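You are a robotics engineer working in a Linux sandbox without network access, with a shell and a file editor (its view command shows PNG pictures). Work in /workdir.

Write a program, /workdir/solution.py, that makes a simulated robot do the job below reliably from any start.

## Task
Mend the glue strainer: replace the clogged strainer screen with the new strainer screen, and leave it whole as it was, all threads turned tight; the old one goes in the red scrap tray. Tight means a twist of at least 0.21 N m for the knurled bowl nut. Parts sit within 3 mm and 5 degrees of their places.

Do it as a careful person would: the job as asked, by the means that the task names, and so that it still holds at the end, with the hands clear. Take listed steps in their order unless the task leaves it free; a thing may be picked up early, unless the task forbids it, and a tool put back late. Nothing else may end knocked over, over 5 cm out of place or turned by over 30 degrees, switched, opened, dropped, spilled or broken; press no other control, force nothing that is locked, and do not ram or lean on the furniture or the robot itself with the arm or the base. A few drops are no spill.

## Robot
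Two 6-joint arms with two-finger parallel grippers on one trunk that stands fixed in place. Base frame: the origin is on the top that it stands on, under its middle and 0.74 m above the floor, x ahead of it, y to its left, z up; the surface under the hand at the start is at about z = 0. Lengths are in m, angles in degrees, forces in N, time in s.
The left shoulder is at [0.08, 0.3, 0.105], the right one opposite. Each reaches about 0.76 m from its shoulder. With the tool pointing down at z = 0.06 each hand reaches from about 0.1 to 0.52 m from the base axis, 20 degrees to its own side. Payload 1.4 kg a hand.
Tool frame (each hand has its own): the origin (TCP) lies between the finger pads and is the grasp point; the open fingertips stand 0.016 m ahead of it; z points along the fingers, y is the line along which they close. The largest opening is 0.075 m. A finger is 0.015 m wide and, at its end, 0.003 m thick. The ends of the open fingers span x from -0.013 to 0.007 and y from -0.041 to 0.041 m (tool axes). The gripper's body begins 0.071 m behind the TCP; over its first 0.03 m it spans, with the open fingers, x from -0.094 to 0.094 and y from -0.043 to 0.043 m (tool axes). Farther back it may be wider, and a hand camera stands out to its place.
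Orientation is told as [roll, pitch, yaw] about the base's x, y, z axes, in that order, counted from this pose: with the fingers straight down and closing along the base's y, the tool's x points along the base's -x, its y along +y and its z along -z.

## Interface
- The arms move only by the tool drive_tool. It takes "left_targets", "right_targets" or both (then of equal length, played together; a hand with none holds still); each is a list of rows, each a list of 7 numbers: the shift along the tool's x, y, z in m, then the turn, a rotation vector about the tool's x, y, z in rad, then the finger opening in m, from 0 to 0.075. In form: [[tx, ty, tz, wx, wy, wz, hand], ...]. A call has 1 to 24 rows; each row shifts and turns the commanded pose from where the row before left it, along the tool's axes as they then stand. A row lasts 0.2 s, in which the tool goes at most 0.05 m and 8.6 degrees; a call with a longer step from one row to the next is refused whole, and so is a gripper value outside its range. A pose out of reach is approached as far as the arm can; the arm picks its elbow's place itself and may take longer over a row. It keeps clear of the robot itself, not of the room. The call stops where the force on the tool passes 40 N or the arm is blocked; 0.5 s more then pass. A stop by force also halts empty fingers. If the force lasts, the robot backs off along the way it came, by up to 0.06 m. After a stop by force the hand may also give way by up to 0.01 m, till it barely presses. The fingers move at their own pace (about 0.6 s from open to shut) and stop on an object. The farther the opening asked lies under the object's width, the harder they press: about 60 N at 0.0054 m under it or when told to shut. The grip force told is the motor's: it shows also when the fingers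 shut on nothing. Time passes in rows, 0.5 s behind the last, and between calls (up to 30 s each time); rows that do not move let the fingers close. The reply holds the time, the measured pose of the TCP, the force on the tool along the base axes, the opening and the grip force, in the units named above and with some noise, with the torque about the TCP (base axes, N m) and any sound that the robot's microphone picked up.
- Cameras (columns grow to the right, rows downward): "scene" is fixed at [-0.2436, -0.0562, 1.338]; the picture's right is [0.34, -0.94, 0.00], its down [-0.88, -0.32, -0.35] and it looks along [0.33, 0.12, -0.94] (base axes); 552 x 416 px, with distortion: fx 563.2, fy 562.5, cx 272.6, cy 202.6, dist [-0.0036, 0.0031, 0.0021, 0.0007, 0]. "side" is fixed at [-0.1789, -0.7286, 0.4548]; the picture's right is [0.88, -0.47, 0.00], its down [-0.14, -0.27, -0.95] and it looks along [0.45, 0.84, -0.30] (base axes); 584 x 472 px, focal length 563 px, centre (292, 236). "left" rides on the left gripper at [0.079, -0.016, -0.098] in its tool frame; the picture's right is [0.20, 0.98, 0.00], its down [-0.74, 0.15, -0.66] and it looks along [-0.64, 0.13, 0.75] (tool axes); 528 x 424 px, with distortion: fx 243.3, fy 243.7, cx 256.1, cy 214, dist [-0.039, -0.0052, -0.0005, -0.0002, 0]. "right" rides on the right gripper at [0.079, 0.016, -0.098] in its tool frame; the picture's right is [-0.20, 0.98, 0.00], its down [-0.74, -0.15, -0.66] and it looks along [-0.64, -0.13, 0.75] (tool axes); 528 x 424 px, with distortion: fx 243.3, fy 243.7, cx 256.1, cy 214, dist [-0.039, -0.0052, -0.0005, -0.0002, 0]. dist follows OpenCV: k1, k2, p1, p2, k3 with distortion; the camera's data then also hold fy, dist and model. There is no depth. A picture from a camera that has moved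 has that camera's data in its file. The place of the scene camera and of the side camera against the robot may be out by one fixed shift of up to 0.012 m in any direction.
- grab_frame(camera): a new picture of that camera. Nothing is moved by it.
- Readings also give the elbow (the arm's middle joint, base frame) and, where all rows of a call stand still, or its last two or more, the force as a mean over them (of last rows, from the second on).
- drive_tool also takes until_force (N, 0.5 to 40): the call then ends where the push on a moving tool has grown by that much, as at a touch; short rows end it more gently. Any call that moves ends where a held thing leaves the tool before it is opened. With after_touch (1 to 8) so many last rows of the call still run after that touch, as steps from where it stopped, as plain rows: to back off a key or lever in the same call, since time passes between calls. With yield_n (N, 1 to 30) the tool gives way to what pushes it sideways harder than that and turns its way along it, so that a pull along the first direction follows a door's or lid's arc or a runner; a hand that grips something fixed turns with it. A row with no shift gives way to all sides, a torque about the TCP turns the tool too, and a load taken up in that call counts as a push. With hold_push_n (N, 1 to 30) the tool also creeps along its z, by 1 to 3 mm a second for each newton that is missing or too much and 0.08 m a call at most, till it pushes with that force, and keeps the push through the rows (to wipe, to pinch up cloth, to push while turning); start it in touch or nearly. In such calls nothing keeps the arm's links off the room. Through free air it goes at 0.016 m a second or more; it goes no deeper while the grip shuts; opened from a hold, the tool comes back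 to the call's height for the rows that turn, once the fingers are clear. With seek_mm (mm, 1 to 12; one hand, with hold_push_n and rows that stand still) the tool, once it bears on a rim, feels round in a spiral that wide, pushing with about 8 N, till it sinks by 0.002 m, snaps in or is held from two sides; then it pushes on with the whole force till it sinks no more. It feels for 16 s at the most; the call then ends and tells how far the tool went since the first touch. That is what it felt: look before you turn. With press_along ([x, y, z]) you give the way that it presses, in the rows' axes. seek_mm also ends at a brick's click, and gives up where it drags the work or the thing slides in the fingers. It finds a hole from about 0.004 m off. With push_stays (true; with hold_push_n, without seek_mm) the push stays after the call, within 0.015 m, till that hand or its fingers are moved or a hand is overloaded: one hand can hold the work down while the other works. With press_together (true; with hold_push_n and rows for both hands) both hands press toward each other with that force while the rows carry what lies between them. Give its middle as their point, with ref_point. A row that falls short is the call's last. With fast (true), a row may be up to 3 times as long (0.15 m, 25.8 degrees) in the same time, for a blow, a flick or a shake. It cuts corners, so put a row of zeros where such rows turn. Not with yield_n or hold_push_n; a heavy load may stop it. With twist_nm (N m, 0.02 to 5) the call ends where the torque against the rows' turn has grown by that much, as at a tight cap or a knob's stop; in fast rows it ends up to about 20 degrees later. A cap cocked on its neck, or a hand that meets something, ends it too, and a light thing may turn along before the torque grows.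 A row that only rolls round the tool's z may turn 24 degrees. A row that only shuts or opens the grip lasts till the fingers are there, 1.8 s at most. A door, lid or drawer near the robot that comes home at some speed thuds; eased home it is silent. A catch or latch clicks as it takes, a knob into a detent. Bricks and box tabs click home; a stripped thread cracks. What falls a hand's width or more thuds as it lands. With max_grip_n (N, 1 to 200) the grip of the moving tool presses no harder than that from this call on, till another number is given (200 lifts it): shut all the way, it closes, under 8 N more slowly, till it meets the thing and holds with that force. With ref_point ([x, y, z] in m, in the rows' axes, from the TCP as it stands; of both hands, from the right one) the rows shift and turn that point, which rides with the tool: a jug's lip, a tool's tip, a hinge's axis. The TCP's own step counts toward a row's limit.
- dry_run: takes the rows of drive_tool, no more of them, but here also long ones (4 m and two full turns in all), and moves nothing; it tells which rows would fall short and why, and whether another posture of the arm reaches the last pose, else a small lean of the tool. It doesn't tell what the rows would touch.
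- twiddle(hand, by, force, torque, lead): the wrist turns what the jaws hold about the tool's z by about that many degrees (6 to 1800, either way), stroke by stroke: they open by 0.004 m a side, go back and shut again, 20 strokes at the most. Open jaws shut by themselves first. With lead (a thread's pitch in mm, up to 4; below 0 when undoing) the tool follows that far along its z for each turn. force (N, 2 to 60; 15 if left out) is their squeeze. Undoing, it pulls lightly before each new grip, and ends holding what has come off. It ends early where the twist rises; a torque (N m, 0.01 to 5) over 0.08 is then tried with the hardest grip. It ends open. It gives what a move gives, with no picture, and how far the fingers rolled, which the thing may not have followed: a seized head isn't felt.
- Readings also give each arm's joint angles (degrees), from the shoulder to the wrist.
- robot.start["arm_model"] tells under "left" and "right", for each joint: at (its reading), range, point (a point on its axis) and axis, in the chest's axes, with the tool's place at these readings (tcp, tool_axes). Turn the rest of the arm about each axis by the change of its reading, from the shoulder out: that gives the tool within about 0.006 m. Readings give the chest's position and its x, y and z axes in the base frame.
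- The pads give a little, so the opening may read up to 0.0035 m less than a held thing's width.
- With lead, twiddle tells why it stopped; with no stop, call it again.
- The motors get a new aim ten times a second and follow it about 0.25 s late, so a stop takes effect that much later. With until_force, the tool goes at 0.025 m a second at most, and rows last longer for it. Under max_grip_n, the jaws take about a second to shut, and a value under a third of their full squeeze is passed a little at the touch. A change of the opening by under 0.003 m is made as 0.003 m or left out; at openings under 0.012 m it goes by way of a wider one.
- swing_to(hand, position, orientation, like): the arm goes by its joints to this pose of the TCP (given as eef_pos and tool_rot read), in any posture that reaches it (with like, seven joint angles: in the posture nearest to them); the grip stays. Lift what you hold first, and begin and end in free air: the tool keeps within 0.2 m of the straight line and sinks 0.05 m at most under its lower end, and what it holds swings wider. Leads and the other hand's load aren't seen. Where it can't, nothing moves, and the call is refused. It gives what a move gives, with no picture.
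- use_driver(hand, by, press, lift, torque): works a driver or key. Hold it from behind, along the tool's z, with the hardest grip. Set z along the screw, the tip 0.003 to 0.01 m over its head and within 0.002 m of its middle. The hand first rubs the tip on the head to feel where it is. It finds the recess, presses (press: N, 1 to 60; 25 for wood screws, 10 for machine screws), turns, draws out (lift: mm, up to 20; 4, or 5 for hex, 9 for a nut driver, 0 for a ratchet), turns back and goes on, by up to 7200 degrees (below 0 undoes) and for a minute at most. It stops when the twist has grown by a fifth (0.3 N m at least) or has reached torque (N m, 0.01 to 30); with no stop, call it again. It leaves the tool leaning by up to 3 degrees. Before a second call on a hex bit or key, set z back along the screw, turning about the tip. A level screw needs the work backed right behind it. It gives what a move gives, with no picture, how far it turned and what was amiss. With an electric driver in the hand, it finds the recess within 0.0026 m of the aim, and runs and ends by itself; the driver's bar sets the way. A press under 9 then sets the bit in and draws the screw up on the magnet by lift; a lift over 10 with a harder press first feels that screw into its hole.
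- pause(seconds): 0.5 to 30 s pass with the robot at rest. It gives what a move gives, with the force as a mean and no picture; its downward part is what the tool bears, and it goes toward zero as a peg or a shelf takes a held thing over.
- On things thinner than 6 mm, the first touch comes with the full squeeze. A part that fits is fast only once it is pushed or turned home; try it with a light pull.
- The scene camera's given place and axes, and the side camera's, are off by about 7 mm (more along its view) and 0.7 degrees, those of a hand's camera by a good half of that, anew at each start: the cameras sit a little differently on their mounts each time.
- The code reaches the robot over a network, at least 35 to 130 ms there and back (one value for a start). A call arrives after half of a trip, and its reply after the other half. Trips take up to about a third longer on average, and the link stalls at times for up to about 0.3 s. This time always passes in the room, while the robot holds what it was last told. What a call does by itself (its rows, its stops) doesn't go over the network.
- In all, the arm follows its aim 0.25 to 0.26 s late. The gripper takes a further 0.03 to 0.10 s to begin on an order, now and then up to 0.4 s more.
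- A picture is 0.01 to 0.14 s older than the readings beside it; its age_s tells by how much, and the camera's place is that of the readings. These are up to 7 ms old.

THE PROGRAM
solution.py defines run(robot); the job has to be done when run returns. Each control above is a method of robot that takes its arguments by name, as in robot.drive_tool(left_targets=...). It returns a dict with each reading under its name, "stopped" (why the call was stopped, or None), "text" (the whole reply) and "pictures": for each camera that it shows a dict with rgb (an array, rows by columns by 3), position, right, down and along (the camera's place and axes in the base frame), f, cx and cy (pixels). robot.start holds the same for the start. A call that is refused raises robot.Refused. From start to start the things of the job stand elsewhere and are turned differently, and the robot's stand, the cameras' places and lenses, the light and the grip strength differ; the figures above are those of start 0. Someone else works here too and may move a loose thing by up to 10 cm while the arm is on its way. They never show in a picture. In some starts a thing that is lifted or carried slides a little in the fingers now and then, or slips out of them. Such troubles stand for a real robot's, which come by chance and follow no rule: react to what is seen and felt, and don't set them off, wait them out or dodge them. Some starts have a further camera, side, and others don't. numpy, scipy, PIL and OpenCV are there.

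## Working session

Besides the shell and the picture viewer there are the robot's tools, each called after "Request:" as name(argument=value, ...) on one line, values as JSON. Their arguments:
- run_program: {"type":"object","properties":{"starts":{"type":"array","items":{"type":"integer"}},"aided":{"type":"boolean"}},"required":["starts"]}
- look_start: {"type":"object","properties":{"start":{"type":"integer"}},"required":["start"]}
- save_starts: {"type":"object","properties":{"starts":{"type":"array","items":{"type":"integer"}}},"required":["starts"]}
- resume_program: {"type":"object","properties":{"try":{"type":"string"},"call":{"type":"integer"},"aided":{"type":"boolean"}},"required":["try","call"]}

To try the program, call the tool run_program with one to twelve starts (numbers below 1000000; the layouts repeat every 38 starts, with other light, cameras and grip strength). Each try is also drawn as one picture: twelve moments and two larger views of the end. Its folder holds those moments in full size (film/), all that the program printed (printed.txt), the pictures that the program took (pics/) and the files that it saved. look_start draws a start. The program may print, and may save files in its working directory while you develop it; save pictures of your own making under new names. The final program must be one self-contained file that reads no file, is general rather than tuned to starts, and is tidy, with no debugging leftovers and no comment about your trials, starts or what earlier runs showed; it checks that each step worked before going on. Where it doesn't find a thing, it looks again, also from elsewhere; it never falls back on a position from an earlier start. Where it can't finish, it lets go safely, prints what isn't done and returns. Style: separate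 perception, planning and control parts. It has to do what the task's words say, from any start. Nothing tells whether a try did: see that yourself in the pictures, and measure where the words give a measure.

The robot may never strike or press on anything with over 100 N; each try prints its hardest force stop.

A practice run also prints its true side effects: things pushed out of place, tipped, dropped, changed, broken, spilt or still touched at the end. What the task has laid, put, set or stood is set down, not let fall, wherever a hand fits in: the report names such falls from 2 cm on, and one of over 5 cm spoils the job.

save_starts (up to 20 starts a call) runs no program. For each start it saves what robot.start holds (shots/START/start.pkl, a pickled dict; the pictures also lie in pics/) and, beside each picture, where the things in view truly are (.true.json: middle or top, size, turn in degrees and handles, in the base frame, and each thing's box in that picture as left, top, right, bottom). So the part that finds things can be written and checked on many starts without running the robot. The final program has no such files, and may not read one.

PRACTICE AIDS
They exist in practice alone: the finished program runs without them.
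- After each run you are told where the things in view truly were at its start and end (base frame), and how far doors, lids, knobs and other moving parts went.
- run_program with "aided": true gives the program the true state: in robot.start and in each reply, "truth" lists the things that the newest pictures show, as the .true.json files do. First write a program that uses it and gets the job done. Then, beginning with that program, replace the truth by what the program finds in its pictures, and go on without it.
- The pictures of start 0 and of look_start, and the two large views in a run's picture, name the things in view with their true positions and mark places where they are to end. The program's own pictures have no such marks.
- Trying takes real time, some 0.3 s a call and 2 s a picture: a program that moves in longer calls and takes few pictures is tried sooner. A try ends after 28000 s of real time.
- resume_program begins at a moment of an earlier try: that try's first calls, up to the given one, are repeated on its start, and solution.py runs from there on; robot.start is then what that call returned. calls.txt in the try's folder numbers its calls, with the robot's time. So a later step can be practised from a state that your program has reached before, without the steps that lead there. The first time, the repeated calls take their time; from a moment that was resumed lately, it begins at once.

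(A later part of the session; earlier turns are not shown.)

```bash
cd /workdir && cat src/22_model.py src/23_finding.py
```

```text
# ---- where an arm truly is

class ArmModel:
    """How an arm truly stands, and where its camera sits, given what its motors read.

    The unknowns are fitted to pictures of the arm's own fingers and of the strainer: the joints'
    offsets and their sag under load, nudges of the camera's mount and of the arm's foot, and the
    strainer's turn.
    """
    OFFSET, SAG, MOUNT, FOOT, YAW = slice(0, 6), slice(6, 12), slice(12, 18), slice(18, 24), 24
    SPREAD = np.r_[[2 * DEG] * 6, [0.001, 0.04, 0.05, 0.07, 0.15, 0.001], [4 * MM] * 3, [0.4 * DEG] * 3,
                   [3 * MM, 3 * MM, 3 * MM, 0.4 * DEG, 0.7 * DEG, 0.1 * DEG], 0.7 * DEG]
    UNEXPLAINED = np.array([0.4 * MM] * 3 + [0.15 * DEG] * 3)

    def __init__(self, start, side):
        self.side, self.chain = side, Chain(start, side)
        self.mount = inverse(self.chain.tool) @ View(start["pictures"][side]).given
        self.values, self.covariance = 0 * self.SPREAD, np.diag(self.SPREAD ** 2)
        self.anchor = np.eye(4)     # the strainer as first found
        self.sightings = []
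        self.body = self.chain      # the chain where it truly stands

    def strainer(self, values):
        return self.anchor @ level_pose(0.0, 0.0, values[..., self.YAW])

    def foot(self, values):
        foot = pose((*self.chain.base, 0))
        return nudge(foot, values[..., self.FOOT]) @ inverse(foot)

    def error(self, q, values):
        return values[..., self.OFFSET] + values[..., self.SAG] * self.chain.levers(q)

    def true_joints(self, read):
        return read + self.error(read, self.values)

    def read_joints(self, q):
        return q - self.error(q - self.error(q, self.values), self.values)

    def true_mount(self, values=None):
        return nudge(self.mount, (self.values if values is None else values)[..., self.MOUNT])

    def camera(self, read):
        return self.body.forward(self.true_joints(read)) @ self.true_mount()

    def predict(self, read, values):
        """The camera's pose from the strainer at these readings, or from the tool if there are none."""
        if read is None:
            return self.true_mount(values)
        tool = self.foot(values) @ self.chain.forward(read + self.error(read, values))
        return inverse(self.strainer(values)) @ tool @ self.true_mount(values)

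    def shift(self, read, frame, believed, values):
        """The nudge from a fitted frame to where the unknowns put the thing, for a camera at `believed`."""
        return step_between(frame, believed @ inverse(self.predict(read, values)))

    def trials(self):
        return self.values + 1e-6 * np.eye(len(self.values) + 1, len(self.values), -1)

    def doubt(self, read, frame, believed):
        """The covariance of the pose in which the strainer, or the tool, will show."""
        shifts = self.shift(read, frame, believed, self.trials())
        rates = (shifts[1:] - shifts[0]).T / 1e-6
        return rates @ self.covariance @ rates.T + np.diag(2 * self.UNEXPLAINED) ** 2

    def note(self, read, fit, believed):
        """Learn from a fit of the strainer, or of the fingers if `read` is None."""
        loose = fit.rates * self.UNEXPLAINED * (0.3 if read is None else 1)
        soften = np.linalg.inv(np.linalg.cholesky(np.eye(6) + loose @ loose.T))
        self.sightings.append((read, fit.frame, believed, soften @ fit.rates, soften @ fit.misses))
        for _ in range(2):
            trials = self.trials()
            rows = [trials / self.SPREAD]
            for *sighting, rates, misses in self.sightings:
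                off = self.shift(*sighting, trials) @ rates.T - misses
                rows.append(off / np.sqrt(1 + off[0] @ off[0] / 25))
            off = np.hstack(rows)
            rates = (off[1:] - off[0]).T / 1e-6
            self.covariance = np.linalg.inv(rates.T @ rates)
            self.values = self.values - self.covariance @ rates.T @ off[0]
        self.correct()

    def correct(self, motion=np.eye(4)):
        """Let the arm stand where the unknowns say, moved by what a picture has shown to be left."""
        self.body = self.chain.moved(motion @ self.foot(self.values))


def learn_fingers(model, view, opening):
    """Fit the camera's mount to where a picture shows the fingers."""
    outline, start = fingers_outline(model.side, opening), np.eye(4)
    view.frame = model.true_mount()
    if not model.sightings:
        shifts = pose(np.mgrid[-15:16:1.5, -15:16:1.5, -15:16:1.5].reshape(3, -1).T * MM)
        start = shifts[likeness(view, outline.moved(shifts), 1.5).argmax()]
    fit = fit_outline(view, lambda _: outline, start, model.doubt(None, start, view.frame), (4, 3, 2))
    if fit.matched > 0.55:
        model.note(None, fit, view.frame)


def search_strainer(view, expected, stack):
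    """Fit the strainer where the camera may be centimetres and degrees off: first its foot, then its lean."""
    outline = strainer_outline(carry(inverse(expected), view.eye()[None])[0], stack)
    low, high = (outline.part((outline.weight[:, 0] > 0) & ((outline.points[:, 2] > 0.06) == up))
                 for up in (False, True))
    steps = np.mgrid[-33:34:3, -33:34:3, -24:25:8, 0:1, 0:1, -8:9:4].reshape(6, -1).T * np.repeat([MM, DEG], 3)
    leans = np.mgrid[0:1, 0:1, 0:1, -9:9.1:0.75, -9:9.1:0.75, 0:1].reshape(6, -1).T * DEG
    feet, fits = nudge(expected, steps), []
    merit = np.concatenate([likeness(view, low.moved(some), 1.5) for some in np.array_split(feet, 8)])
    for foot in feet[np.argsort(-merit)[:6]]:
        frames = nudge(foot, leans)
        start = frames[likeness(view, high.moved(frames), 1.5).argmax()]
        fits.append(fit_outline(view, lambda eye: strainer_outline(eye, stack), start,
                                [0.01, 0.01, 0.015, 0.04, 0.04, 0.06], (5, 4, 3, 2)))
    return max(fits, key=lambda fit: fit.matched * fit.in_sight)


def learn_strainer(model, view, read, stack):
    """Improve the model from a hand's picture of the strainer. Returns whether the picture showed it."""
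    model.correct()
    view.frame, expected = model.camera(read), model.strainer(model.values)
    doubt = model.doubt(read, expected, view.frame)
    fit = fit_outline(view, lambda eye: strainer_outline(eye, stack), expected, doubt, (6, 4, 3, 2))
    if np.trace(doubt[:3, :3]) > (3 * MM) ** 2:
        fit = max(fit, search_strainer(view, expected, stack), key=lambda fit: fit.matched * fit.in_sight)
    LOG('strainer', fit=fit, expected=expected)
    if fit.matched < 0.58 or fit.in_sight < 0.4:
        return False
    model.note(read, fit, view.frame)
    seen_from = model.strainer(model.values) @ inverse(fit.frame) @ view.frame
    model.correct(seen_from @ inverse(model.camera(read)))
    view.frame = seen_from
    return True


# ---- finding things

@dataclass
class Sighting:
    frame: np.ndarray
    colour: float       # how well the colours agree, up to about 1
    in_sight: float     # share of the outline that could be seen
    matched: float      # share of that which lies on an edge

    def merit(self):
        return self.colour + self.matched * np.sqrt(self.in_sight)


def grid(x_range, y_range, pitch, yaws=(0.0,)):
    """Upright poses on the top."""
    axes = np.arange(*x_range, pitch), np.arange(*y_range, pitch), yaws
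    return level_pose(*(values.ravel() for values in np.meshgrid(*axes)))


def grid_round(frame, reach, pitch, yaws=(0.0,)):
    x, y, _ = place_of(frame)
    reach = (np.ceil(reach / pitch) * pitch) * np.array([-1, 1.001])
    return grid(x + reach, y + reach, pitch, yaw_of(frame) + np.asarray(yaws))


def merits(view, looks, frames):
    return looks.colour(view, frames) + likeness(view, looks.outline(eyes_in(frames, view)).moved(frames), 1.5)


def best_frames(view, looks, frames, count):
    """The poses, some way apart, at which a thing best fits the picture."""
    if len(frames) > 20000:
        colours = [looks.colour(view, some) for some in np.array_split(frames, len(frames) // 5000)]
        frames = frames[np.argsort(-np.concatenate(colours))[:6000]]
    merit = np.concatenate([merits(view, looks, some) for some in np.array_split(frames, len(frames) // 2000 + 1)])
    best = []
    while len(best) < count and np.isfinite(merit.max()):
        best.append(frames[merit.argmax()])
        merit[np.linalg.norm(place_of(frames) - place_of(best[-1]), axis=1) < 5 * MM] = -np.inf
    return best


def sight(view, thing, frames, hiders=(), spread=None, count=3):
    """The best Sighting of a thing at about one of the poses."""
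    looks = looks_of(thing)
    if spread is None:
        lean = 0.3 * DEG + view.height_doubt / 0.2
        spread = [5 * MM, 5 * MM, 0.5 * MM + view.height_doubt, lean, lean, 3 * DEG]
    middles = carry(frames, looks.middle[None])[:, 0]
    frames = frames[view.shows(middles) & ~blocked(view.eye(), middles, hiders)]
    sightings = [Sighting(None, 0, 0, 0)]
    for frame in best_frames(view, looks, frames, count) if len(frames) else []:
        fit = fit_outline(view, looks.outline, frame, spread, (5, 3, 2, 2)[not view.height_doubt:], hiders)
        sightings.append(Sighting(fit.frame, looks.colour(view, fit.frame), fit.in_sight, fit.matched))
    best = max(sightings, key=Sighting.merit)
    LOG('sight', thing=thing.name, n=len(frames), best=best)
    return best


def sight_in_hand(view, part, expected, grip_point):
    """The Sighting of a held part, which may have slid and tipped between the fingers. All in the tool frame."""
    steps = np.mgrid[-4:4.1:2, 0:1, -4:21:2, 0:1, -20:21:5, 0:1].reshape(6, -1).T * np.repeat([MM, DEG], 3)
    about_grip = pose(grip_point)
    lever = np.eye(6)
    lever[:3, 3:] = np.cross(np.eye(3), place_of(expected) - grip_point).T
    spread = lever @ np.diag(np.square([1.5 * MM, 0.4 * MM, 1.2 * MM, 0.7 * DEG, 1.5 * DEG, 0.1 * DEG])) @ lever.T
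    unmoved = sight(view, part, expected[None], spread=spread)
    slid = sight(view, part, nudge(about_grip, steps) @ inverse(about_grip) @ expected, spread=4 * spread)
    return slid if slid.merit() > unmoved.merit() + 0.12 else unmoved


def camera_error(view, chains, hiders):
    """The motion that puts a fixed camera right, from where it shows the robot's own feet."""
    eye = pose(view.eye())
    outline = robot_feet_outline(view.eye(), chains).behind(hiders, view.eye()).moved(inverse(eye))
    turns = np.mgrid[-3:3:0.1, -3:3:0.1, 0:1].reshape(3, -1).T * DEG @ view.frame[:3, :3].T
    frames = eye @ pose(axes=turn(turns))
    merit = likeness(view, outline.moved(frames), 1.5) - 0.02 * (np.linalg.norm(turns, axis=1) / DEG) ** 2
    fit = fit_outline(view, lambda _: outline, frames[merit.argmax()], [8 * MM] * 3 + [0.5 * DEG] * 3, (4, 3, 2))
    return eye @ inverse(fit.frame) if fit.matched > 0.5 and fit.in_sight > 0.2 else np.eye(4)


class Scene:
    """Where the things of the job are, as far as is known."""
    # where to search for a thing: range of x, range of y, step, turns
    SEARCH = {LEAFLET: ((0.16, 0.52), (-0.4, 0.4), 0.008, np.arange(-39, 40, 3) * DEG),
              STRAINER: ((0.04, 0.36), (-0.3, 0.3), 0.005, np.arange(-18, 19, 6) * DEG),
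              TRAY: ((-0.02, 0.44), (-0.52, 0.52), 0.008, np.arange(0, 180, 10) * DEG)}
    PART_SEARCH = (-0.05, 0.5), (-0.52, 0.52), 0.004, [0.0]
    SHOVE = 0.115       # how far someone else may have moved a thing

    def __init__(self):
        self.stack, self.new_screen = strainer_parts()      # the stack is what sits on the stud
        self.frames = {}                                    # of all else that stands somewhere

    def frame(self, thing):
        return raised(self.frames[STRAINER], thing.seat) if thing in self.stack else self.frames[thing]

    def solids(self, without=()):
        things = list(self.frames) + (self.stack if STRAINER in self.frames else [])
        return MAST + [solid.moved(self.frame(thing)) for thing in things if thing not in without
                       for solid in thing.body]

    def free(self, thing, frames, robot):
        """Those of the poses at which nothing else stands."""
        if thing is LEAFLET:
            return frames
        gaps = [solid.distance(place_of(frames) + 5 * MM * UP) for solid in self.solids([thing]) + robot]
        return frames[np.min(gaps, 0) > (0.6 * thing.radius if isinstance(thing, Part) else 0.03)]

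    def hiders(self, thing, robot):
        return self.solids([thing]) + robot if isinstance(thing, Part) else []

    def believe(self, thing, sighting, merit):
        if sighting.merit() >= merit:
            self.frames[thing] = level_pose(*place_of(sighting.frame)[:2], yaw_of(sighting.frame), sighting.frame[2, 3])
        return sighting.merit() >= merit

    def pin_strainer(self, view, robot):
        """Fix the strainer's pose from all that a fixed camera shows of it."""
        fit = fit_outline(view, lambda eye: strainer_outline(eye, self.stack), self.frames[STRAINER],
                          [5 * MM, 5 * MM, 0.5 * MM, 0.3 * DEG, 0.3 * DEG, 3 * DEG], (2, 2, 2), robot)
        frame = fit.frame if fit.matched > 0.5 else self.frames[STRAINER]
        self.frames[STRAINER] = level_pose(*frame[:2, 3], yaw_of(frame))

    def search(self, view, thing, robot):
        """Look for a thing all over the top."""
        frames = self.free(thing, grid(*self.SEARCH.get(thing, self.PART_SEARCH)), robot)
        sighting = sight(view, thing, frames, self.hiders(thing, robot), count=5)
        return self.believe(thing, sighting, 1.1 if isinstance(thing, Part) else 0.7)

    def track(self, view, thing, robot):
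        """Look for a thing where it was, and else where someone may have put it. Returns whether it shows."""
        was, hiders = self.frames[thing], self.hiders(thing, robot)
        yaws = [0.0] if isinstance(thing, Part) else np.arange(-4, 5, 4) * DEG
        frames = grid_round(was, 12 * MM, 2 * MM, yaws)
        frames = np.concatenate([raised(frames, height * view.height_doubt) for height in (-1.5, 0, 1.5)])
        near = sight(view, thing, frames, hiders)
        if near.merit() >= 1.1:
            return self.believe(thing, near, 1.1)
        *_, pitch, yaws = self.SEARCH.get(thing, self.PART_SEARCH)
        frames = self.free(thing, grid_round(was, self.SHOVE, pitch, yaws), robot)
        far = sight(view, thing, frames, hiders)
        return self.believe(thing, far, max(1.2, near.merit() + 0.3)) or self.believe(thing, near, 0.8)
```

```bash
cd /workdir && cat src/30_planning.py src/40_control.py
```

```text
# ======================================================================================
# Planning
# ======================================================================================

GRIP_POINT = np.array([0, 0, 0.011])    # the place in the tool frame that goes on a part's axis
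JOINT_MARGIN = 2.5 * DEG
FLOOR, MARGIN = 0.06, 0.03      # on its way, a hand keeps the margin to things and to a floor over the top
PITCHES = np.arange(0, 36, 5) * DEG
HEADINGS = np.arange(-130, 131, 10) * DEG       # from the way in which the arm reaches out


def tool_axes(heading, pitch):
    """Fingers down, leaning by `pitch` toward `heading` and closing level across it."""
    heading, pitch = np.broadcast_arrays(heading, pitch)
    return turn(heading[..., None] * UP) @ turn(pitch[..., None] * [0, -1, 0]) @ FINGERS_DOWN


def grip_of(part, pitch):
    """The pose of a part in the tool frame when it is gripped with this lean."""
    lowest = (FINGER_TIP - GRIP_POINT[2]) * np.cos(pitch) + 7 * MM * np.abs(np.sin(pitch))
    axes = tool_axes(0.0, pitch)
    return inverse(pose(np.multiply.outer(part.reach + lowest, UP) - axes @ GRIP_POINT, axes))


def tool_for(place, heading, in_hand):
    """Tool poses that hold a part upright with its underside at `place`."""
    return level_pose(place[..., 0], place[..., 1], heading, place[..., 2]) @ inverse(in_hand)


class Space:
    """Where one arm is free to be, with a given opening and load, among given solids."""

    def __init__(self, model, solids, opening, load=np.empty((0, 4))):
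        self.model, self.chain, self.solids = model, model.body, solids
        self.hand = np.vstack([hand_spheres(model.side, opening), load])
        self.radii = np.r_[self.hand[:, 3], 0.045, 0.042, 0.045, 0.045, 0.045, 0.055]

    def solve(self, tools, seed=None):
        """Joint angles for true tool poses; NaN where a joint would be near its end."""
        q = self.chain.solve(tools, seed)
        read = self.model.read_joints(np.nan_to_num(q))
        inside = (read > self.chain.low + JOINT_MARGIN) & (read < self.chain.high - JOINT_MARGIN)
        q[~inside.all(-1)] = np.nan
        return q

    def gaps(self, q):
        """Clearance of postures (n, 6) to the arm itself, the floor and each solid: (n, 2 + solids)."""
        tool, points, _ = self.chain.skeleton(q)
        elbow, wrist = points[:, 2], points[:, 3]
        arm = [points[:, 4], wrist] + [elbow + (wrist - elbow) * u + 0.025 * UP for u in (0.75, 0.5, 0.25)]
        centres = np.concatenate([carry(tool, self.hand[:, :3]), np.stack(arm + [elbow], 1)], 1)
        hand, own = centres[:, :len(self.hand)], []
        for start, end, radius in [(points[:, 0] * [1, 1, 0], points[:, 0], 0.048),
                                   (points[:, 0], points[:, 1], 0.048), (points[:, 1], elbow, 0.038)]:
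            span, offsets = (end - start)[:, None], hand - start[:, None]
            along = np.clip((offsets * span).sum(-1) / (span ** 2).sum(-1), 0, 1)
            own.append(np.linalg.norm(offsets - along[..., None] * span, axis=-1) - radius - self.hand[:, 3])
        columns = [np.min(own, (0, 2)), (centres[..., 2] - self.radii).min(1) - FLOOR]
        columns += [(solid.distance(centres) - self.radii).min(1) for solid in self.solids]
        return np.stack(columns, 1)

    def clearance(self, tools, with_floor=False):
        """The least clearance along each run of tool poses (..., m, 4, 4); -1 if out of reach."""
        q = self.solve(tools).reshape((-1,) + tools.shape[-3:-2] + (6,))
        reachable = np.isfinite(q).all((1, 2))
        result = np.full(len(q), -1.0)
        if reachable.any():
            gaps = self.gaps(q[reachable].reshape(-1, 6))
            gaps = gaps if with_floor else np.delete(gaps, 1, axis=1)
            result[reachable] = gaps.reshape(reachable.sum(), -1).min(1)
        return result.reshape(tools.shape[:-3])

    def is_free(self, start, end, margin):
        """Whether the straight way between two postures keeps the margin, or what its ends keep."""
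        u = np.linspace(0, 1, int(np.abs(end - start).max() / (2 * DEG)) + 3)[:, None]
        gaps = self.gaps(start + (end - start) * u)
        first, last = np.minimum(gaps[0], margin), np.minimum(gaps[-1], margin)
        needed = np.minimum(first + (margin - first) * u, last + (margin - last) * (1 - u))
        return bool((gaps >= needed - 1.5 * MM).all())

    def stations(self, start, end, margin, count, random):
        """Free postures above and between two postures, to travel by."""
        u = random.choice([0.0, 1.0, 0.25, 0.5, 0.75], (count, 1), p=[0.3, 0.3, 0.1, 0.2, 0.1])
        steps = random.normal(size=(count, 6)) * [0.08, 0.08, 0.08, 0.1, 0.1, 0.6]
        steps[:, 2] = np.abs(steps[:, 2])
        steps *= random.uniform(0.2, 1.2, (count, 1))
        q = start + (end - start) * u
        tools = nudge(self.chain.forward(q), steps)
        outward = np.cross(unit(place_of(tools) - [*self.chain.base, 0]), UP)
        tools = nudge(tools, np.c_[np.zeros((count, 3)), outward * steps[:, 2:3] * 3])
        q = self.solve(tools, q)
        q = q[np.isfinite(q).all(1)]
        return q[self.gaps(q).min(1) >= margin] if len(q) else q

    def search(self, nodes, margin, neighbours):
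        """The shortest free way from nodes[0] to nodes[1] over the others, or None."""
        lengths = np.linalg.norm((nodes[:, None] - nodes) * [1.2, 1, 1, 0.7, 0.7, 0.4], axis=-1)
        near = lengths.argsort(1).argsort(1) <= neighbours
        lengths = np.where(near | near.T, lengths + 0.05, 0)
        checked = set()
        for _ in range(400):
            cost, before = dijkstra(lengths, indices=1, return_predecessors=True)
            if np.isinf(cost[0]):
                return None
            path = [0]
            while path[-1] != 1:
                path.append(before[path[-1]])
            for a, b in set(zip(path, path[1:])) - checked:
                if self.is_free(nodes[a], nodes[b], margin):
                    checked.add((a, b))
                else:
                    lengths[a, b] = lengths[b, a] = 0
            if checked.issuperset(zip(path, path[1:])):
                return nodes[path]
        return None

    def route(self, start, end, margin):
        """Postures that lead from start to end with the margin kept, or None."""
        if self.is_free(start, end, margin):
            return np.array([start, end])
        random = np.random.default_rng(0)
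        for count, neighbours in ((200, 20), (800, 12), (1500, 30)):
            stations = self.stations(start, end, margin, count, random)
            path = self.search(np.vstack([start, end, stations]), margin, neighbours)
            if path is not None:
                return self.search(np.vstack([start, end, path[1:-1]]), margin, len(path))
        return None


def opening_for(part):
    return min(2 * part.radius + 0.020, FULL_OPENING)


def hover_height(part, on_stud):
    """The height of a held part's underside before it goes down, or after it has come up."""
    return STUD_TOP + 12 * MM if on_stud else FLOOR + MARGIN


def upright_runs(places, headings, in_hand, top):
    """Tool poses (..., 3) that take a held part from places straight up to the height `top`."""
    rises = np.multiply.outer(top - places[..., 2], [0, 0.5, 1])
    return tool_for(places[..., None, :] + rises[..., None] * UP, headings[..., None], in_hand)


def best_headings(space, places, in_hand, top, headings=HEADINGS):
    """For each place (n, 3), the heading with most room to work there, and that room."""
    angles = space.chain.bearing(places)[:, None] + headings
    room = space.clearance(upright_runs(places[:, None], angles, in_hand, top))
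    best = (np.minimum(room, MARGIN) - 0.004 * headings ** 2).argmax(1)
    return angles[np.arange(len(places)), best], room[np.arange(len(places)), best]


def parking_places(space, part, in_hand, stud):
    """Where a held part can wait: (place, heading), well clear of all else and not far away."""
    places = place_of(grid((0.10, 0.44), (-0.44, 0.44), 0.015))
    away = np.linalg.norm(places[:, :2] - space.chain.base, axis=1)
    gaps = np.min([solid.distance(places + height * UP) for solid in space.solids for height in (0.01, 0.06)], 0)
    merit = np.minimum(gaps - part.radius, 0.07) - 0.08 * np.linalg.norm(places - stud, axis=1)
    merit[(away < 0.19) | (away > 0.40) | (gaps < part.radius + 0.015)] = -np.inf
    order = np.argsort(-merit)[:np.isfinite(merit).sum()][:240]
    if not len(order):
        return None
    headings, room = best_headings(space, places[order], in_hand, hover_height(part, False), HEADINGS[4:-4:3])
    best = (merit[order] + 3 * np.minimum(room, MARGIN)).argmax()
    return (places[order[best]], headings[best]) if room[best] > 10 * MM else None


def stroke_headings(space, stud, nut, in_hand, middle):
    """The range of headings round `middle` in which the hand can turn the nut."""
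    angles = middle + np.arange(-36, 37) * 5 * DEG
    runs = upright_runs(stud + nut.seat * UP, angles, in_hand, nut.seat + THREAD_PITCH * THREAD_TURNS + 4 * MM)
    free = space.clearance(runs) > 15 * MM
    low, high = (int(np.argmin(np.r_[side, False])) for side in (free[35::-1], free[37:]))
    while low + high > 36:
        low, high = (low - 1, high) if low > high else (low, high - 1)
    return angles[36 - low], angles[36 + high]


def viewpoints(space, points, margin, hiders=(), count=1500):
    """Postures in which the hand's camera sees the points clear of the fingers."""
    random = np.random.default_rng(0)
    places = np.c_[points[0, :2] + random.normal(0, 0.07, (count, 2)), random.uniform(0.11, 0.27, count)]
    headings = space.chain.bearing(places) + random.uniform(-100, 100, count) * DEG
    tools = pose(places, tool_axes(headings, random.uniform(0, 35, count) * DEG))
    cameras = tools @ space.model.true_mount()
    local = carry(inverse(cameras), points)
    right, down = local[..., 0] / local[..., 2], local[..., 1] / local[..., 2]
    framed = ((local[..., 2] > 0) & (np.abs(right) < 0.6) & (down > -0.7) & (down < -0.15)).all(1)
    chosen = [i for i in np.flatnonzero(framed) if not blocked(place_of(cameras[i]), points, hiders).any()]
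    q = space.solve(tools[chosen]) if chosen else np.empty((0, 6))
    q = q[np.isfinite(q).all(1)]
    return q[space.gaps(q).min(1) > margin] if len(q) else q


def resting_posture(space):
    """A posture high up and out to the arm's own side."""
    bearings = np.arange(30, 91, 10) * DEG * np.sign(space.chain.base[1])
    places = np.c_[space.chain.base + 0.24 * np.c_[np.cos(bearings), np.sin(bearings)], 0 * bearings + 0.18]
    tools = pose(places, tool_axes(bearings, 20 * DEG))
    room = np.minimum(space.clearance(tools[:, None]), 0.09)
    return space.solve(tools[(room - 0.01 * np.abs(np.abs(bearings) - 60 * DEG)).argmax()])


# ======================================================================================
# Control
# ======================================================================================

ROWS_PER_CALL = 24


class Arm:
    """Moves one arm. Poses given and returned are true ones, as far as its model knows."""

    def __init__(self, robot, side):
        self.robot, self.side, self.model = robot, side, ArmModel(robot.start, side)
        self.chain = self.model.chain
        self.take_reading(robot.start)
        self.aim = self.chain.forward(self.read)    # the commanded pose, as the motors see it
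        self.lead = np.zeros(6)                     # the nudge by which the command has to lead here
        self.jaws = FULL_OPENING                    # the commanded opening
        self.load, self.in_hand = None, None        # the held part and its pose in the tool frame

    def value(self, name):
        return np.array(self.reading[f"{self.side}_{name}"])

    def opening(self):
        return float(self.value("opening"))

    def take_reading(self, reading):
        self.reading, self.read = reading, np.array(reading[f"{self.side}_joint angles"])[Chain.JOINTS] * DEG
        axes = Rotation.from_euler("xyz", self.value("tool_rot"), degrees=True).as_matrix()
        self.take_pose(pose(self.value("eef_pos"), axes @ FINGERS_DOWN))

    def wake(self, reading):
        """Take over an arm that was left to itself, and has sunk a little."""
        self.take_reading(reading)
        self.aim = self.chain.forward(self.read)

    def take_pose(self, read_pose):
        q = self.chain.solve(read_pose, self.read)
        self.read = q if np.isfinite(q).all() else self.read

    def joints(self):
        return self.model.true_joints(self.read)

    def tool(self):
        return self.model.body.forward(self.joints())

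    def load_frame(self):
        return self.tool() @ self.in_hand

    def holds(self, part):
        return abs(self.opening() - 2 * part.radius) < 4.5 * MM

    def aims_for(self, tools):
        """What the motors have to read for the tool to be truly at these poses."""
        q = self.model.body.solve(tools, self.joints())
        if not np.isfinite(q).all():
            raise Trouble("a pose is out of reach")
        return self.chain.forward(self.model.read_joints(q))

    def rows_to(self, aims):
        """Rows that lead through the aims, and where they end once they are rounded."""
        rows, here = [], self.aim
        for aim in aims:
            change = inverse(here) @ aim
            step = np.round(np.r_[place_of(change), turn_vector(change[:3, :3])], 4)
            rows.append([*step.tolist(), self.jaws])
            here = here @ pose(step[:3], turn(step[3:]))
        return rows, here

    def send(self, aims, **options):
        """Send the motors through the aims. Returns why they did not go all the way, or None."""
        for first in range(0, len(aims), ROWS_PER_CALL):
            rows, end = self.rows_to(aims[first:first + ROWS_PER_CALL])
            self.take_reading(self.robot.drive_tool(**{f"{self.side}_targets": rows}, **options))
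            hindrance = self.reading["stopped"] or next((key for key in self.reading if "out of reach" in key), None)
            self.aim = end
            if hindrance:
                self.aim, self.lead = self.chain.forward(self.read), np.zeros(6)
                return hindrance
        return None

    def drive(self, aims, **options):
        hindrance = self.send(aims, **options)
        if hindrance:
            raise Trouble(f"the {self.side} arm was held up: {hindrance}")

    def follow(self, postures):
        """Travel through free air along a route of joint angles."""
        fine = np.vstack([np.linspace(a, b, 60) for a, b in zip(postures, postures[1:])])
        aims = self.chain.forward(self.model.read_joints(fine))
        steps = step_between(aims[:-1], aims[1:])
        rows = np.max([np.linalg.norm(steps[:, :3], axis=1) / 0.025,
                       np.linalg.norm(steps[:, 3:], axis=1) / (6 * DEG),
                       np.abs(np.diff(fine, axis=0)).max(1) / (7 * DEG)], 0)
        clock = np.r_[0, np.cumsum(rows)]
        ticks = np.r_[np.linspace(0, clock[-1], int(clock[-1]) + 2)[1:], clock[-1]]
        q = np.stack([np.interp(ticks, clock, angles) for angles in fine.T], 1)
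        self.lead = np.zeros(6)
        self.drive(self.chain.forward(self.model.read_joints(q)))

    def slide(self, tool, pace=0.012):
        """Go straight to a pose, by at most `pace` a row."""
        step = step_between(self.aim, nudge(self.aims_for(tool), self.lead))
        count = int(max(np.linalg.norm(step[:3]) / pace, np.linalg.norm(step[3:]) / (6 * DEG))) + 1
        self.drive(nudge(self.aim, np.outer(np.r_[1:count + 1, count] / count, step)))

    def close_in(self, tool, pace=0.006):
        """Slide to a pose, making up for how far the soft joints now lag."""
        self.lead = step_between(self.chain.forward(self.read), self.aim)
        self.slide(tool, pace)

    def sweep(self, tools, **options):
        """Go through poses, one a row. Returns why the arm stopped early, or None."""
        return self.send(nudge(self.aims_for(tools), self.lead), **options)

    def settle(self, tool, within=0.8 * MM, tries=3):
        for _ in range(tries):
            miss = step_between(self.tool(), tool)
            if np.linalg.norm(miss[:3]) < within and np.linalg.norm(miss[3:]) < 0.6 * DEG:
                return
            self.close_in(tool)

    def set_jaws(self, opening, force=None):
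        self.jaws = round(float(min(opening, FULL_OPENING)), 4)
        self.drive([self.aim], **({"max_grip_n": force} if force else {}))


class Cameras:
    """Takes pictures and says truly from where."""

    def __init__(self, robot, arms):
        self.robot, self.arms, self.errors = robot, arms, {}
        self.fixed_names = [name for name in ("scene", "side") if name in robot.start["pictures"]]

    def fixed(self, name, picture=None):
        view = View(picture or self.robot.grab_frame(camera=name)["pictures"][name])
        if name not in self.errors:
            hiders = MAST[1:] + [solid for arm in self.arms for solid in arm_capsules(arm.chain, arm.read)]
            self.errors[name] = camera_error(view, [arm.chain for arm in self.arms], hiders)
        view.frame = self.errors[name] @ view.given
        return view

    def bare(self, arm):
        view = View(self.robot.grab_frame(camera=arm.side)["pictures"][arm.side])
        arm.take_pose(view.given @ inverse(arm.model.mount))
        return view

    def hand(self, arm):
        """A hand's picture, without the fingers."""
        view = self.bare(arm)
        view.frame = arm.model.true_mount()
        for corners in finger_corners(arm.side, arm.opening()):
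            view.leave_out(corners[[2, 3, 4, 5, 6]])
            view.leave_out(corners[[0, 1, 2, 6]])
        view.frame, view.height_doubt = arm.model.camera(arm.read), 2.5 * MM
        return view
```

```bash
cd /workdir && cat src/50_task.py
```

```text
# ======================================================================================
# Task
# ======================================================================================

ASIDE, SCRAP, STUD_SEAT = "aside", "into the tray", "onto the stud"
ATTEMPTS = 5
PRESS = 5 * MM          # how far the command goes beyond a seat; the soft joints make a few newtons of it
TRIAL_SHIFTS = np.array([(0, 0), (-2, 0), (2, 0), (0, 2), (0, -2), (-4, 0), (4, 0)]) * MM    # along and across the hand
TIGHT = 0.35            # N m


class Job:
    def __init__(self, robot):
        self.robot, self.scene = robot, Scene()
        self.arms = [Arm(robot, side) for side in SIDES]
        self.cameras = Cameras(robot, self.arms)
        self.at_work = None         # the arm that is not resting
        self.way_back = None        # the pose straight above its hand while that is down among things
        self.calibrated = []
        self.nut = self.scene.stack[-1]
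        self.nut_is_loose = False

    # ---- getting about

    def stud(self):
        return place_of(self.scene.frames[STRAINER])

    def other(self, arm):
        return self.arms[1 - self.arms.index(arm)]

    def robot_solids(self, viewer=None):
        return [solid for arm in self.arms
                for solid in arm_capsules(arm.model.body, arm.joints(), arm is not viewer) + [foot_plate(arm.chain)]]

    def space(self, arm, opening, without=(), load=False):
        """Where the arm is free to be, the other one staying where it is or will be sent."""
        other = self.other(arm)
        standing = arm_capsules(other.model.body, other.joints())[:1 if other is self.at_work else None]
        solids = self.scene.solids(without) + standing + [foot_plate(each.chain) for each in self.arms]
        spheres = part_spheres(arm.load, arm.in_hand) if load else np.empty((0, 4))
        return Space(arm.model, solids, opening, spheres)

    def free_space(self, arm):
        return self.space(arm, arm.opening(), load=arm.load is not None)

    def travel(self, arm, goal):
        """Go round everything to a posture or a tool pose."""
        space = self.free_space(arm)
        goal = space.solve(goal) if goal.ndim == 2 else goal
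        if not np.isfinite(goal).all():
            raise Trouble("a pose is out of reach")
        for margin in (MARGIN, MARGIN / 2):
            route = space.route(arm.joints(), goal, margin)
            if route is not None:
                LOG('travel', arm=arm, route=route)
                return arm.follow(route)
        raise Trouble("there is no free way")

    def rest(self, arm):
        self.travel(arm, resting_posture(self.free_space(arm)))

    def employ(self, arm):
        """Make this the arm at work, with the other one resting."""
        other = self.other(arm)
        if self.at_work is not arm:
            self.at_work = other
            self.rest(other)
            self.at_work = arm
            arm.wake(other.reading)
        else:
            other.wake(arm.reading)
            if place_of(other.tool())[2] < 0.15:
                self.rest(other)
                arm.wake(other.reading)
        if arm not in self.calibrated:
            self.calibrate(arm)

    def back_out(self, arm):
        if self.way_back is not None:
            arm.slide(self.way_back)
            self.way_back = None

    # ---- looking

    def survey(self):
        """Find the things in the first pictures."""
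        scene, robot, pictures = self.scene, self.robot_solids(), self.robot.start["pictures"]
        views = [self.cameras.fixed(name, pictures[name]) for name in self.cameras.fixed_names]
        for thing in (LEAFLET, STRAINER, TRAY, scene.new_screen):
            for view in views + [View(pictures[side]) for side in SIDES if thing is LEAFLET]:
                if scene.search(view, thing, robot):
                    scene.track(view, thing, robot)
                    break
        if STRAINER not in scene.frames:
            self.find(STRAINER)
        self.arms.sort(key=lambda arm: np.linalg.norm(self.stud()[:2] - arm.chain.base))
        scene.pin_strainer(views[0], robot)
        for arm in self.arms:
            arm.model.anchor = scene.frames[STRAINER]
        self.employ(self.arms[0])
        for thing in (TRAY, scene.new_screen):
            if thing not in scene.frames:
                self.find(thing)

    def calibrate(self, arm):
        """Learn how the arm truly stands, from its camera's view of its fingers and of the strainer."""
        points = self.stud() + np.outer([0.0, 0.15], UP)
        self.travel(arm, self.viewpoint(arm, points, 0.05, []))
        for opening in (FULL_OPENING, 0.045, 0.025, FULL_OPENING):
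            arm.set_jaws(opening)
            learn_fingers(arm.model, self.cameras.bare(arm), arm.opening())
        tried, good = [], 0
        while good < 6:
            if len(tried) == 12:
                raise Trouble(f"the {arm.side} hand's camera does not make out the strainer")
            if tried:
                self.travel(arm, self.viewpoint(arm, points, 0.03 if good > 1 else 0.05, tried))
            tried.append(arm.joints())
            good += learn_strainer(arm.model, self.cameras.hand(arm), arm.read, self.scene.stack)
        self.calibrated.append(arm)

    def viewpoint(self, arm, points, margin, tried, hiders=()):
        """A posture from which the hand sees the points: a near one, or one unlike those tried."""
        postures = viewpoints(self.free_space(arm), points, margin, hiders)
        if not len(postures):
            raise Trouble("there is no place to look from")
        effort = np.linalg.norm(postures - arm.joints(), axis=1)
        novelty = np.linalg.norm(postures[:, None] - tried, axis=2).min(1) if tried else 0
        return postures[(novelty - 0.2 * effort).argmax()]

    def loose_things(self):
        return [thing for thing in self.scene.frames if thing is not STRAINER]

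    def watch(self):
        """See from the scene camera whether someone has moved something."""
        view, robot = self.cameras.fixed("scene"), self.robot_solids()
        for thing in self.loose_things():
            was = self.scene.frames[thing]
            self.scene.track(view, thing, robot)
            if np.linalg.norm(place_of(self.scene.frames[thing]) - place_of(was)) < 10 * MM:
                self.scene.frames[thing] = was

    def look(self, arm, at_stud=False):
        """Take a picture with the hand; learn from it how the load sits and where the stud is."""
        view = self.cameras.hand(arm)
        if arm.load is not None:
            self.check_load(arm, view)
        if at_stud:
            learn_strainer(arm.model, view, arm.read, self.scene.stack)
        LOG('look', arm=arm, view=view, job=self)
        return view

    def check_load(self, arm, view):
        if not arm.holds(arm.load):
            raise Trouble(f"the {arm.load.name} has slipped out of the fingers")
        camera, view.frame = view.frame, arm.model.true_mount()
        sighting = sight_in_hand(view, arm.load, arm.in_hand, GRIP_POINT)
        if sighting.matched > 0.5:
            arm.in_hand = sighting.frame
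        view.leave_out(arm.load.body[0].moved(arm.in_hand).corners())
        view.frame = camera

    def look_down(self, arm):
        """Bring up to date where the things round the hand are. Returns those that the picture shows."""
        view, robot, below = self.look(arm), self.robot_solids(arm), place_of(arm.tool()) * [1, 1, 0]
        near = [thing for thing in self.loose_things() if thing is not LEAFLET
                and np.linalg.norm(place_of(self.scene.frames[thing]) - below) < 0.2]
        return [thing for thing in near if self.scene.track(view, thing, robot)]

    def find(self, thing):
        """Look for a thing everywhere, with the fixed cameras and then with the hands."""
        was = place_of(self.scene.frames.pop(thing)) if thing in self.scene.frames else np.array([0.2, 0, 0])
        unseen = place_of(grid((0.0, 0.4), (-0.4, 0.41), 0.05))
        for arm in sorted(self.arms, key=lambda arm: arm is not self.at_work):
            spots = unseen[np.linalg.norm(unseen[:, :2] - arm.chain.base, axis=1) < 0.45]
            while len(spots):
                spot = spots[np.linalg.norm(spots - was, axis=1).argmin()]
                spots = spots[np.linalg.norm(spots - spot, axis=1) > 0.1]
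                self.employ(arm)
                try:
                    self.travel(arm, self.viewpoint(arm, spot[None], MARGIN, [], self.scene.solids()))
                except Trouble:
                    continue
                if (self.scene.search(self.look(arm), thing, self.robot_solids(arm))
                        or self.scene.search(self.cameras.fixed("scene"), thing, self.robot_solids())):
                    return
        raise Trouble(f"the {thing.name} is nowhere to be seen")

    # ---- taking hold

    def work_space(self, arm, part, where):
        """Where the hand is free to be while it takes a part from a place or puts it there."""
        without = [part] + {ASIDE: [], SCRAP: [TRAY], STUD_SEAT: self.scene.stack}[where]
        return self.space(arm, opening_for(part), without)

    def heading_at(self, arm, part, in_hand, where, place):
        """The best heading for working at a place, and the room that it leaves."""
        top = hover_height(part, where is STUD_SEAT)
        headings, room = best_headings(self.work_space(arm, part, where), place[None], in_hand, top)
        return headings[0], room[0]

    def goal_place(self, part, where):
        if where is STUD_SEAT:
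            return self.stud() + part.seat * UP
        return place_of(self.scene.frames[TRAY]) + TRAY_FLOOR * UP

    def choose_grip(self, part, goal):
        """The arm, the part's pose in its hand and the heading with most room to take it and to put it."""
        source, place = STUD_SEAT if part in self.scene.stack else ASIDE, place_of(self.scene.frame(part))
        options = []
        for arm in self.arms:
            for pitch in PITCHES:
                in_hand = grip_of(part, pitch)
                heading, room = self.heading_at(arm, part, in_hand, source, place)
                if goal is not ASIDE and room > 0:
                    room = min(room, self.heading_at(arm, part, in_hand, goal, self.goal_place(part, goal))[1])
                merit = min(room, 0.02) - 0.02 * abs(pitch - part.pitch) - 0.008 * (arm is not self.arms[0])
                options.append((merit, room, arm, in_hand, heading))
        _, room, *grip = max(options, key=lambda option: option[0])
        LOG('grip', part=part.name, side=grip[0].side, room=room, pitch=np.arccos(-grip[1][2, 2]) / DEG, heading=wrap(grip[2] - grip[0].chain.bearing(place)) / DEG)
        if room < 3 * MM:
            raise Trouble(f"there is no room to take the {part.name}")
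        return grip

    def take(self, part, goal):
        """Take a part off the stud or up from the top. Returns the arm that holds it."""
        self.watch()
        if part not in self.scene.stack and part not in self.scene.frames:
            self.find(part)
        arm, in_hand, heading = self.choose_grip(part, goal)
        self.employ(arm)
        arm.set_jaws(opening_for(part))
        if part in self.scene.stack:
            self.take_off(arm, part, in_hand, heading)
        else:
            self.pick_up(arm, part, in_hand, heading)
        return arm

    def come_over(self, arm, tool):
        self.travel(arm, tool)
        self.way_back = tool

    def shut_on(self, arm, part, frame):
        """Shut the fingers on a part that stands at this pose."""
        arm.set_jaws(0, part.squeeze)
        if not arm.holds(part):
            raise Trouble(f"the fingers missed the {part.name}")
        tool = arm.tool()
        in_hand = inverse(tool) @ level_pose(*frame[:2, 3], yaw_of(tool) + np.pi, frame[2, 3])
        axis = carry(in_hand, np.outer([part.reach], UP))[0]
        arm.load, arm.in_hand = part, nudge(in_hand, [0, -axis[1], 0, 0, 0, 0])

    def take_off(self, arm, part, in_hand, heading):
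        seat = self.goal_place(part, STUD_SEAT)
        hover = tool_for(self.stud() + hover_height(part, True) * UP, heading, in_hand)
        self.come_over(arm, raised(hover, 0.012 * (part.height < 0.03)))
        self.look(arm, at_stud=True)
        if part is self.nut and not self.nut_is_loose:
            self.unscrew(arm, in_hand, heading)
        else:
            arm.slide(tool_for(seat + 8 * MM * UP, heading, in_hand))
            self.look(arm, at_stud=True)
            arm.close_in(tool_for(seat, heading, in_hand))
            arm.settle(tool_for(seat, heading, in_hand), 1.2 * MM)
            self.shut_on(arm, part, pose(seat))
        self.scene.stack.remove(part)
        self.way_back = hover
        arm.slide(hover, 0.008)
        self.way_back = None
        self.look(arm)

    def pick_up(self, arm, part, in_hand, heading):
        def grasp(height=0.0):
            return tool_for(place_of(self.scene.frames[part]) + height * UP, heading, in_hand)

        def check_place(within):
            was = place_of(self.scene.frames[part])
            if part not in self.look_down(arm):
                del self.scene.frames[part]
                raise Trouble(f"the {part.name} is not where it was")
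            if np.linalg.norm(place_of(self.scene.frames[part]) - was) > within:
                raise Trouble(f"the {part.name} has been moved")

        above = max(FLOOR + MARGIN, part.height + 0.025) - part.reach
        self.come_over(arm, grasp(above))
        check_place(20 * MM)
        if self.work_space(arm, part, ASIDE).clearance(np.array([grasp(above), grasp()])) < 2 * MM:
            raise Trouble(f"there is no room to take the {part.name}")
        arm.close_in(grasp(part.height + 0.012 - part.reach), 0.012)
        check_place(8 * MM)
        arm.close_in(grasp(3 * MM))
        arm.close_in(grasp())
        self.shut_on(arm, part, self.scene.frames[part])
        self.way_back = grasp(hover_height(part, False))
        del self.scene.frames[part]
        self.back_out(arm)
        self.look(arm)

    # ---- letting go

    def let_go(self, arm):
        arm.set_jaws(opening_for(arm.load))
        arm.load = None

    def set_down(self, arm, place, heading, where):
        part = arm.load

        def holding(height):
            return tool_for(place + height * UP, heading, arm.in_hand)

        self.come_over(arm, holding(hover_height(part, False) - place[2]))
        seen = self.look_down(arm)
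        if where is SCRAP:
            if TRAY not in seen:
                self.way_back = None
                self.find(TRAY)
            if TRAY not in seen or np.linalg.norm(self.goal_place(part, SCRAP) - place) > 0.02:
                raise Trouble("the tray is not where it was")
            place = self.goal_place(part, SCRAP)
        elif self.space(arm, opening_for(part), load=True).clearance(np.array([holding(0.0)])) < 5 * MM:
            raise Trouble("the place is not free")
        arm.close_in(holding(10 * MM), 0.012)
        arm.close_in(holding(-PRESS), 0.004)
        frame = arm.load_frame()
        LOG('down', arm=arm)
        self.let_go(arm)
        self.way_back = raised(arm.tool(), max(FLOOR + MARGIN, part.height + 0.025) - part.reach)
        if where is ASIDE:
            self.scene.frames[part] = level_pose(*frame[:2, 3])
        self.back_out(arm)
        if where is ASIDE and part not in self.look_down(arm):
            del self.scene.frames[part]
            raise Trouble(f"the {part.name} does not stand where it was put")

    def put_aside(self, arm):
        found = parking_places(self.space(arm, opening_for(arm.load), load=True), arm.load, arm.in_hand, self.stud())
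        if found is None:
            raise Trouble(f"there is no place for the {arm.load.name}")
        self.set_down(arm, *found, ASIDE)

    def put_in_tray(self, arm):
        place = self.goal_place(arm.load, SCRAP)
        heading, room = self.heading_at(arm, arm.load, arm.in_hand, SCRAP, place)
        if room < 3 * MM:
            self.put_aside(arm)
            raise Trouble("the tray is out of reach with this grip")
        self.set_down(arm, place, heading, SCRAP)

    def over_stud(self, arm, heading, height, aside=(0, 0)):
        """The tool pose that holds the load on the stud's axis with its underside at a height."""
        return tool_for(self.stud() + [*aside, height], heading, arm.in_hand)

    def load_height(self, arm):
        return place_of(arm.load_frame())[2]

    def thread_on(self, arm, heading, rest):
        """Bring the load over the stud and down to the height `rest`, or at least past its entry."""
        part = arm.load
        self.come_over(arm, self.over_stud(arm, heading, hover_height(part, True)))
        self.look(arm, at_stud=True)
        arm.settle(self.over_stud(arm, heading, hover_height(part, True)), 1.5 * MM)
        for along, across in TRIAL_SHIFTS:
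            aside = (turn(heading * UP) @ [along, across, 0])[:2]
            if part.entry < STUD_TOP:
                arm.slide(self.over_stud(arm, heading, part.entry + 12 * MM), 0.008)
                self.look(arm, at_stud=True)
            for height in (8, 5.5, 3):
                arm.close_in(self.over_stud(arm, heading, part.entry + height * MM, aside))
                if height == 8:
                    self.look(arm, at_stud=True)
            LOG('entry', arm=arm, job=self)
            arm.close_in(self.over_stud(arm, heading, max(part.entry - 9 * MM, rest - PRESS), aside), 0.003)
            LOG('entered', arm=arm, job=self)
            if self.load_height(arm) < max(part.entry - 5 * MM, rest + 2 * MM):
                return
            arm.slide(self.over_stud(arm, heading, part.entry + 12 * MM))
        raise Trouble(f"the {part.name} does not go onto the stud")

    def put_on_stud(self, arm):
        part = arm.load
        heading, room = self.heading_at(arm, part, arm.in_hand, STUD_SEAT, self.goal_place(part, STUD_SEAT))
        if room < 3 * MM:
            self.put_aside(arm)
            raise Trouble("the stud is out of reach with this grip")
        if part is self.nut:
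            self.thread_on(arm, heading, part.seat + THREAD_PITCH * THREAD_TURNS)
            self.screw_tight(arm, heading)
        else:
            self.thread_on(arm, heading, part.seat)
            arm.slide(self.over_stud(arm, heading, part.seat - PRESS), 0.005)
            LOG('seated', arm=arm, job=self)
            self.let_go(arm)
        self.scene.stack.append(part)
        self.back_out(arm)
        self.look(arm, at_stud=True)

    # ---- the nut

    def stroke(self, arm, in_hand, start, end, height, rise, **options):
        """Turn the hand round the stud from one heading to another."""
        u = np.linspace(0, 1, int(abs(end - start) / (7.8 * DEG)) + 2)[1:]
        return arm.sweep(tool_for(self.stud() + np.outer(height + rise * u, UP), start + (end - start) * u, in_hand),
                         **options)

    def regrip(self, arm, in_hand, start, end, height):
        """Open, turn the hand back and shut it on the nut again."""
        arm.set_jaws(opening_for(self.nut))
        arm.load = None
        hindrance = self.stroke(arm, in_hand, start, end, height, 0)
        if hindrance:
            raise Trouble(f"the hand was held up: {hindrance}")
        arm.settle(tool_for(self.stud() + height * UP, end, in_hand), 1.5 * MM, 2)
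        self.shut_on(arm, self.nut, pose(self.stud() + height * UP))

    def lifts(self, arm, in_hand, heading, height):
        """Whether the nut follows a light pull."""
        before = self.load_height(arm)
        arm.slide(tool_for(self.stud() + (height + 9 * MM) * UP, heading, in_hand), 0.004)
        LOG('pull', rise=self.load_height(arm) - before, arm=arm)
        if self.load_height(arm) - before > 4 * MM:
            return True
        arm.slide(tool_for(self.stud() + height * UP, heading, in_hand))
        return False

    def unscrew(self, arm, in_hand, middle):
        nut, turns = self.nut, 0.0
        first, last = stroke_headings(self.work_space(arm, nut, STUD_SEAT), self.stud(), nut, in_hand, middle)
        LOG('strokes', first=(first - middle) / DEG, last=(last - middle) / DEG)

        def height():
            return nut.seat + THREAD_PITCH * min(turns, THREAD_TURNS)

        arm.slide(tool_for(self.stud() + height() * UP, middle, in_hand))
        self.look(arm, at_stud=True)
        heading = middle
        while turns < 2 * THREAD_TURNS:
            self.regrip(arm, in_hand, heading, first, height())
            heading = first
            for end in [middle, last] if turns > THREAD_TURNS - 0.5 else [last]:
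                below, turns = height(), turns + (end - heading) / (2 * np.pi)
                hindrance = self.stroke(arm, in_hand, heading, end, below, height() - below)
                LOG('undo', turns=turns, arm=arm, stop=hindrance)
                if hindrance:
                    raise Trouble(f"the nut does not turn: {hindrance}")
                heading = end
                if end == middle and self.lifts(arm, in_hand, middle, height()):
                    return
        raise Trouble("the nut does not come off")

    def screw_tight(self, arm, middle):
        nut, turns = self.nut, 0.0
        in_hand = arm.in_hand
        first, last = stroke_headings(self.work_space(arm, nut, STUD_SEAT), self.stud(), nut, in_hand, middle)
        heading = middle

        def height():
            return nut.seat + THREAD_PITCH * max(THREAD_TURNS - turns, 0)

        self.stroke(arm, in_hand, middle, last, height() - 4 * MM, 0)
        heading = last
        while turns < 2 * THREAD_TURNS:
            above, turns = height(), turns + (last - first) / (2 * np.pi)
            hindrance = self.stroke(arm, in_hand, last, first, above - 3 * MM, height() - above, twist_nm=TIGHT)
            LOG('screw', turns=turns, arm=arm, stop=hindrance)
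            if hindrance:
                self.let_go(arm)
                return
            self.regrip(arm, in_hand, first, last, height())
        raise Trouble("the nut does not come tight")

    # ---- the steps

    def recover(self):
        arm = self.at_work
        if arm.load is not None and not arm.holds(arm.load):
            LOG('DROP', part=arm.load, arm=arm)
            arm.load = None
        if arm.load is None:
            arm.set_jaws(max(arm.opening() + 0.02, 0.05))
        self.back_out(arm)

    def move(self, part, goal):
        put = {ASIDE: self.put_aside, SCRAP: self.put_in_tray, STUD_SEAT: self.put_on_stud}[goal]
        for attempts_left in reversed(range(ATTEMPTS)):
            try:
                return put(self.at_work if self.at_work.load is part else self.take(part, goal))
            except Trouble as trouble:
                LOG('TROUBLE', what=str(trouble))
                self.recover()
                if not attempts_left:
                    raise

    def run(self):
        screen, retainer, bowl, collar, nut = self.scene.stack
        steps = [(part, ASIDE) for part in (nut, collar, bowl, retainer)] + [(screen, SCRAP)]
        steps += [(part, STUD_SEAT) for part in (self.scene.new_screen, retainer, bowl, collar, nut)]
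        try:
            self.survey()
            while steps:
                LOG('STEP', part=steps[0][0].name, goal=steps[0][1])
                self.move(*steps[0])
                steps.pop(0)
            self.rest(self.at_work)
            print("Done: the strainer has its new screen and is tight; the old screen is in the tray.")
        except Trouble as trouble:
            print(f"Stopped: {trouble}. Not done:", "; ".join(f"{part.name} {goal}" for part, goal in steps))


def run(robot):
    Job(robot).run()
```

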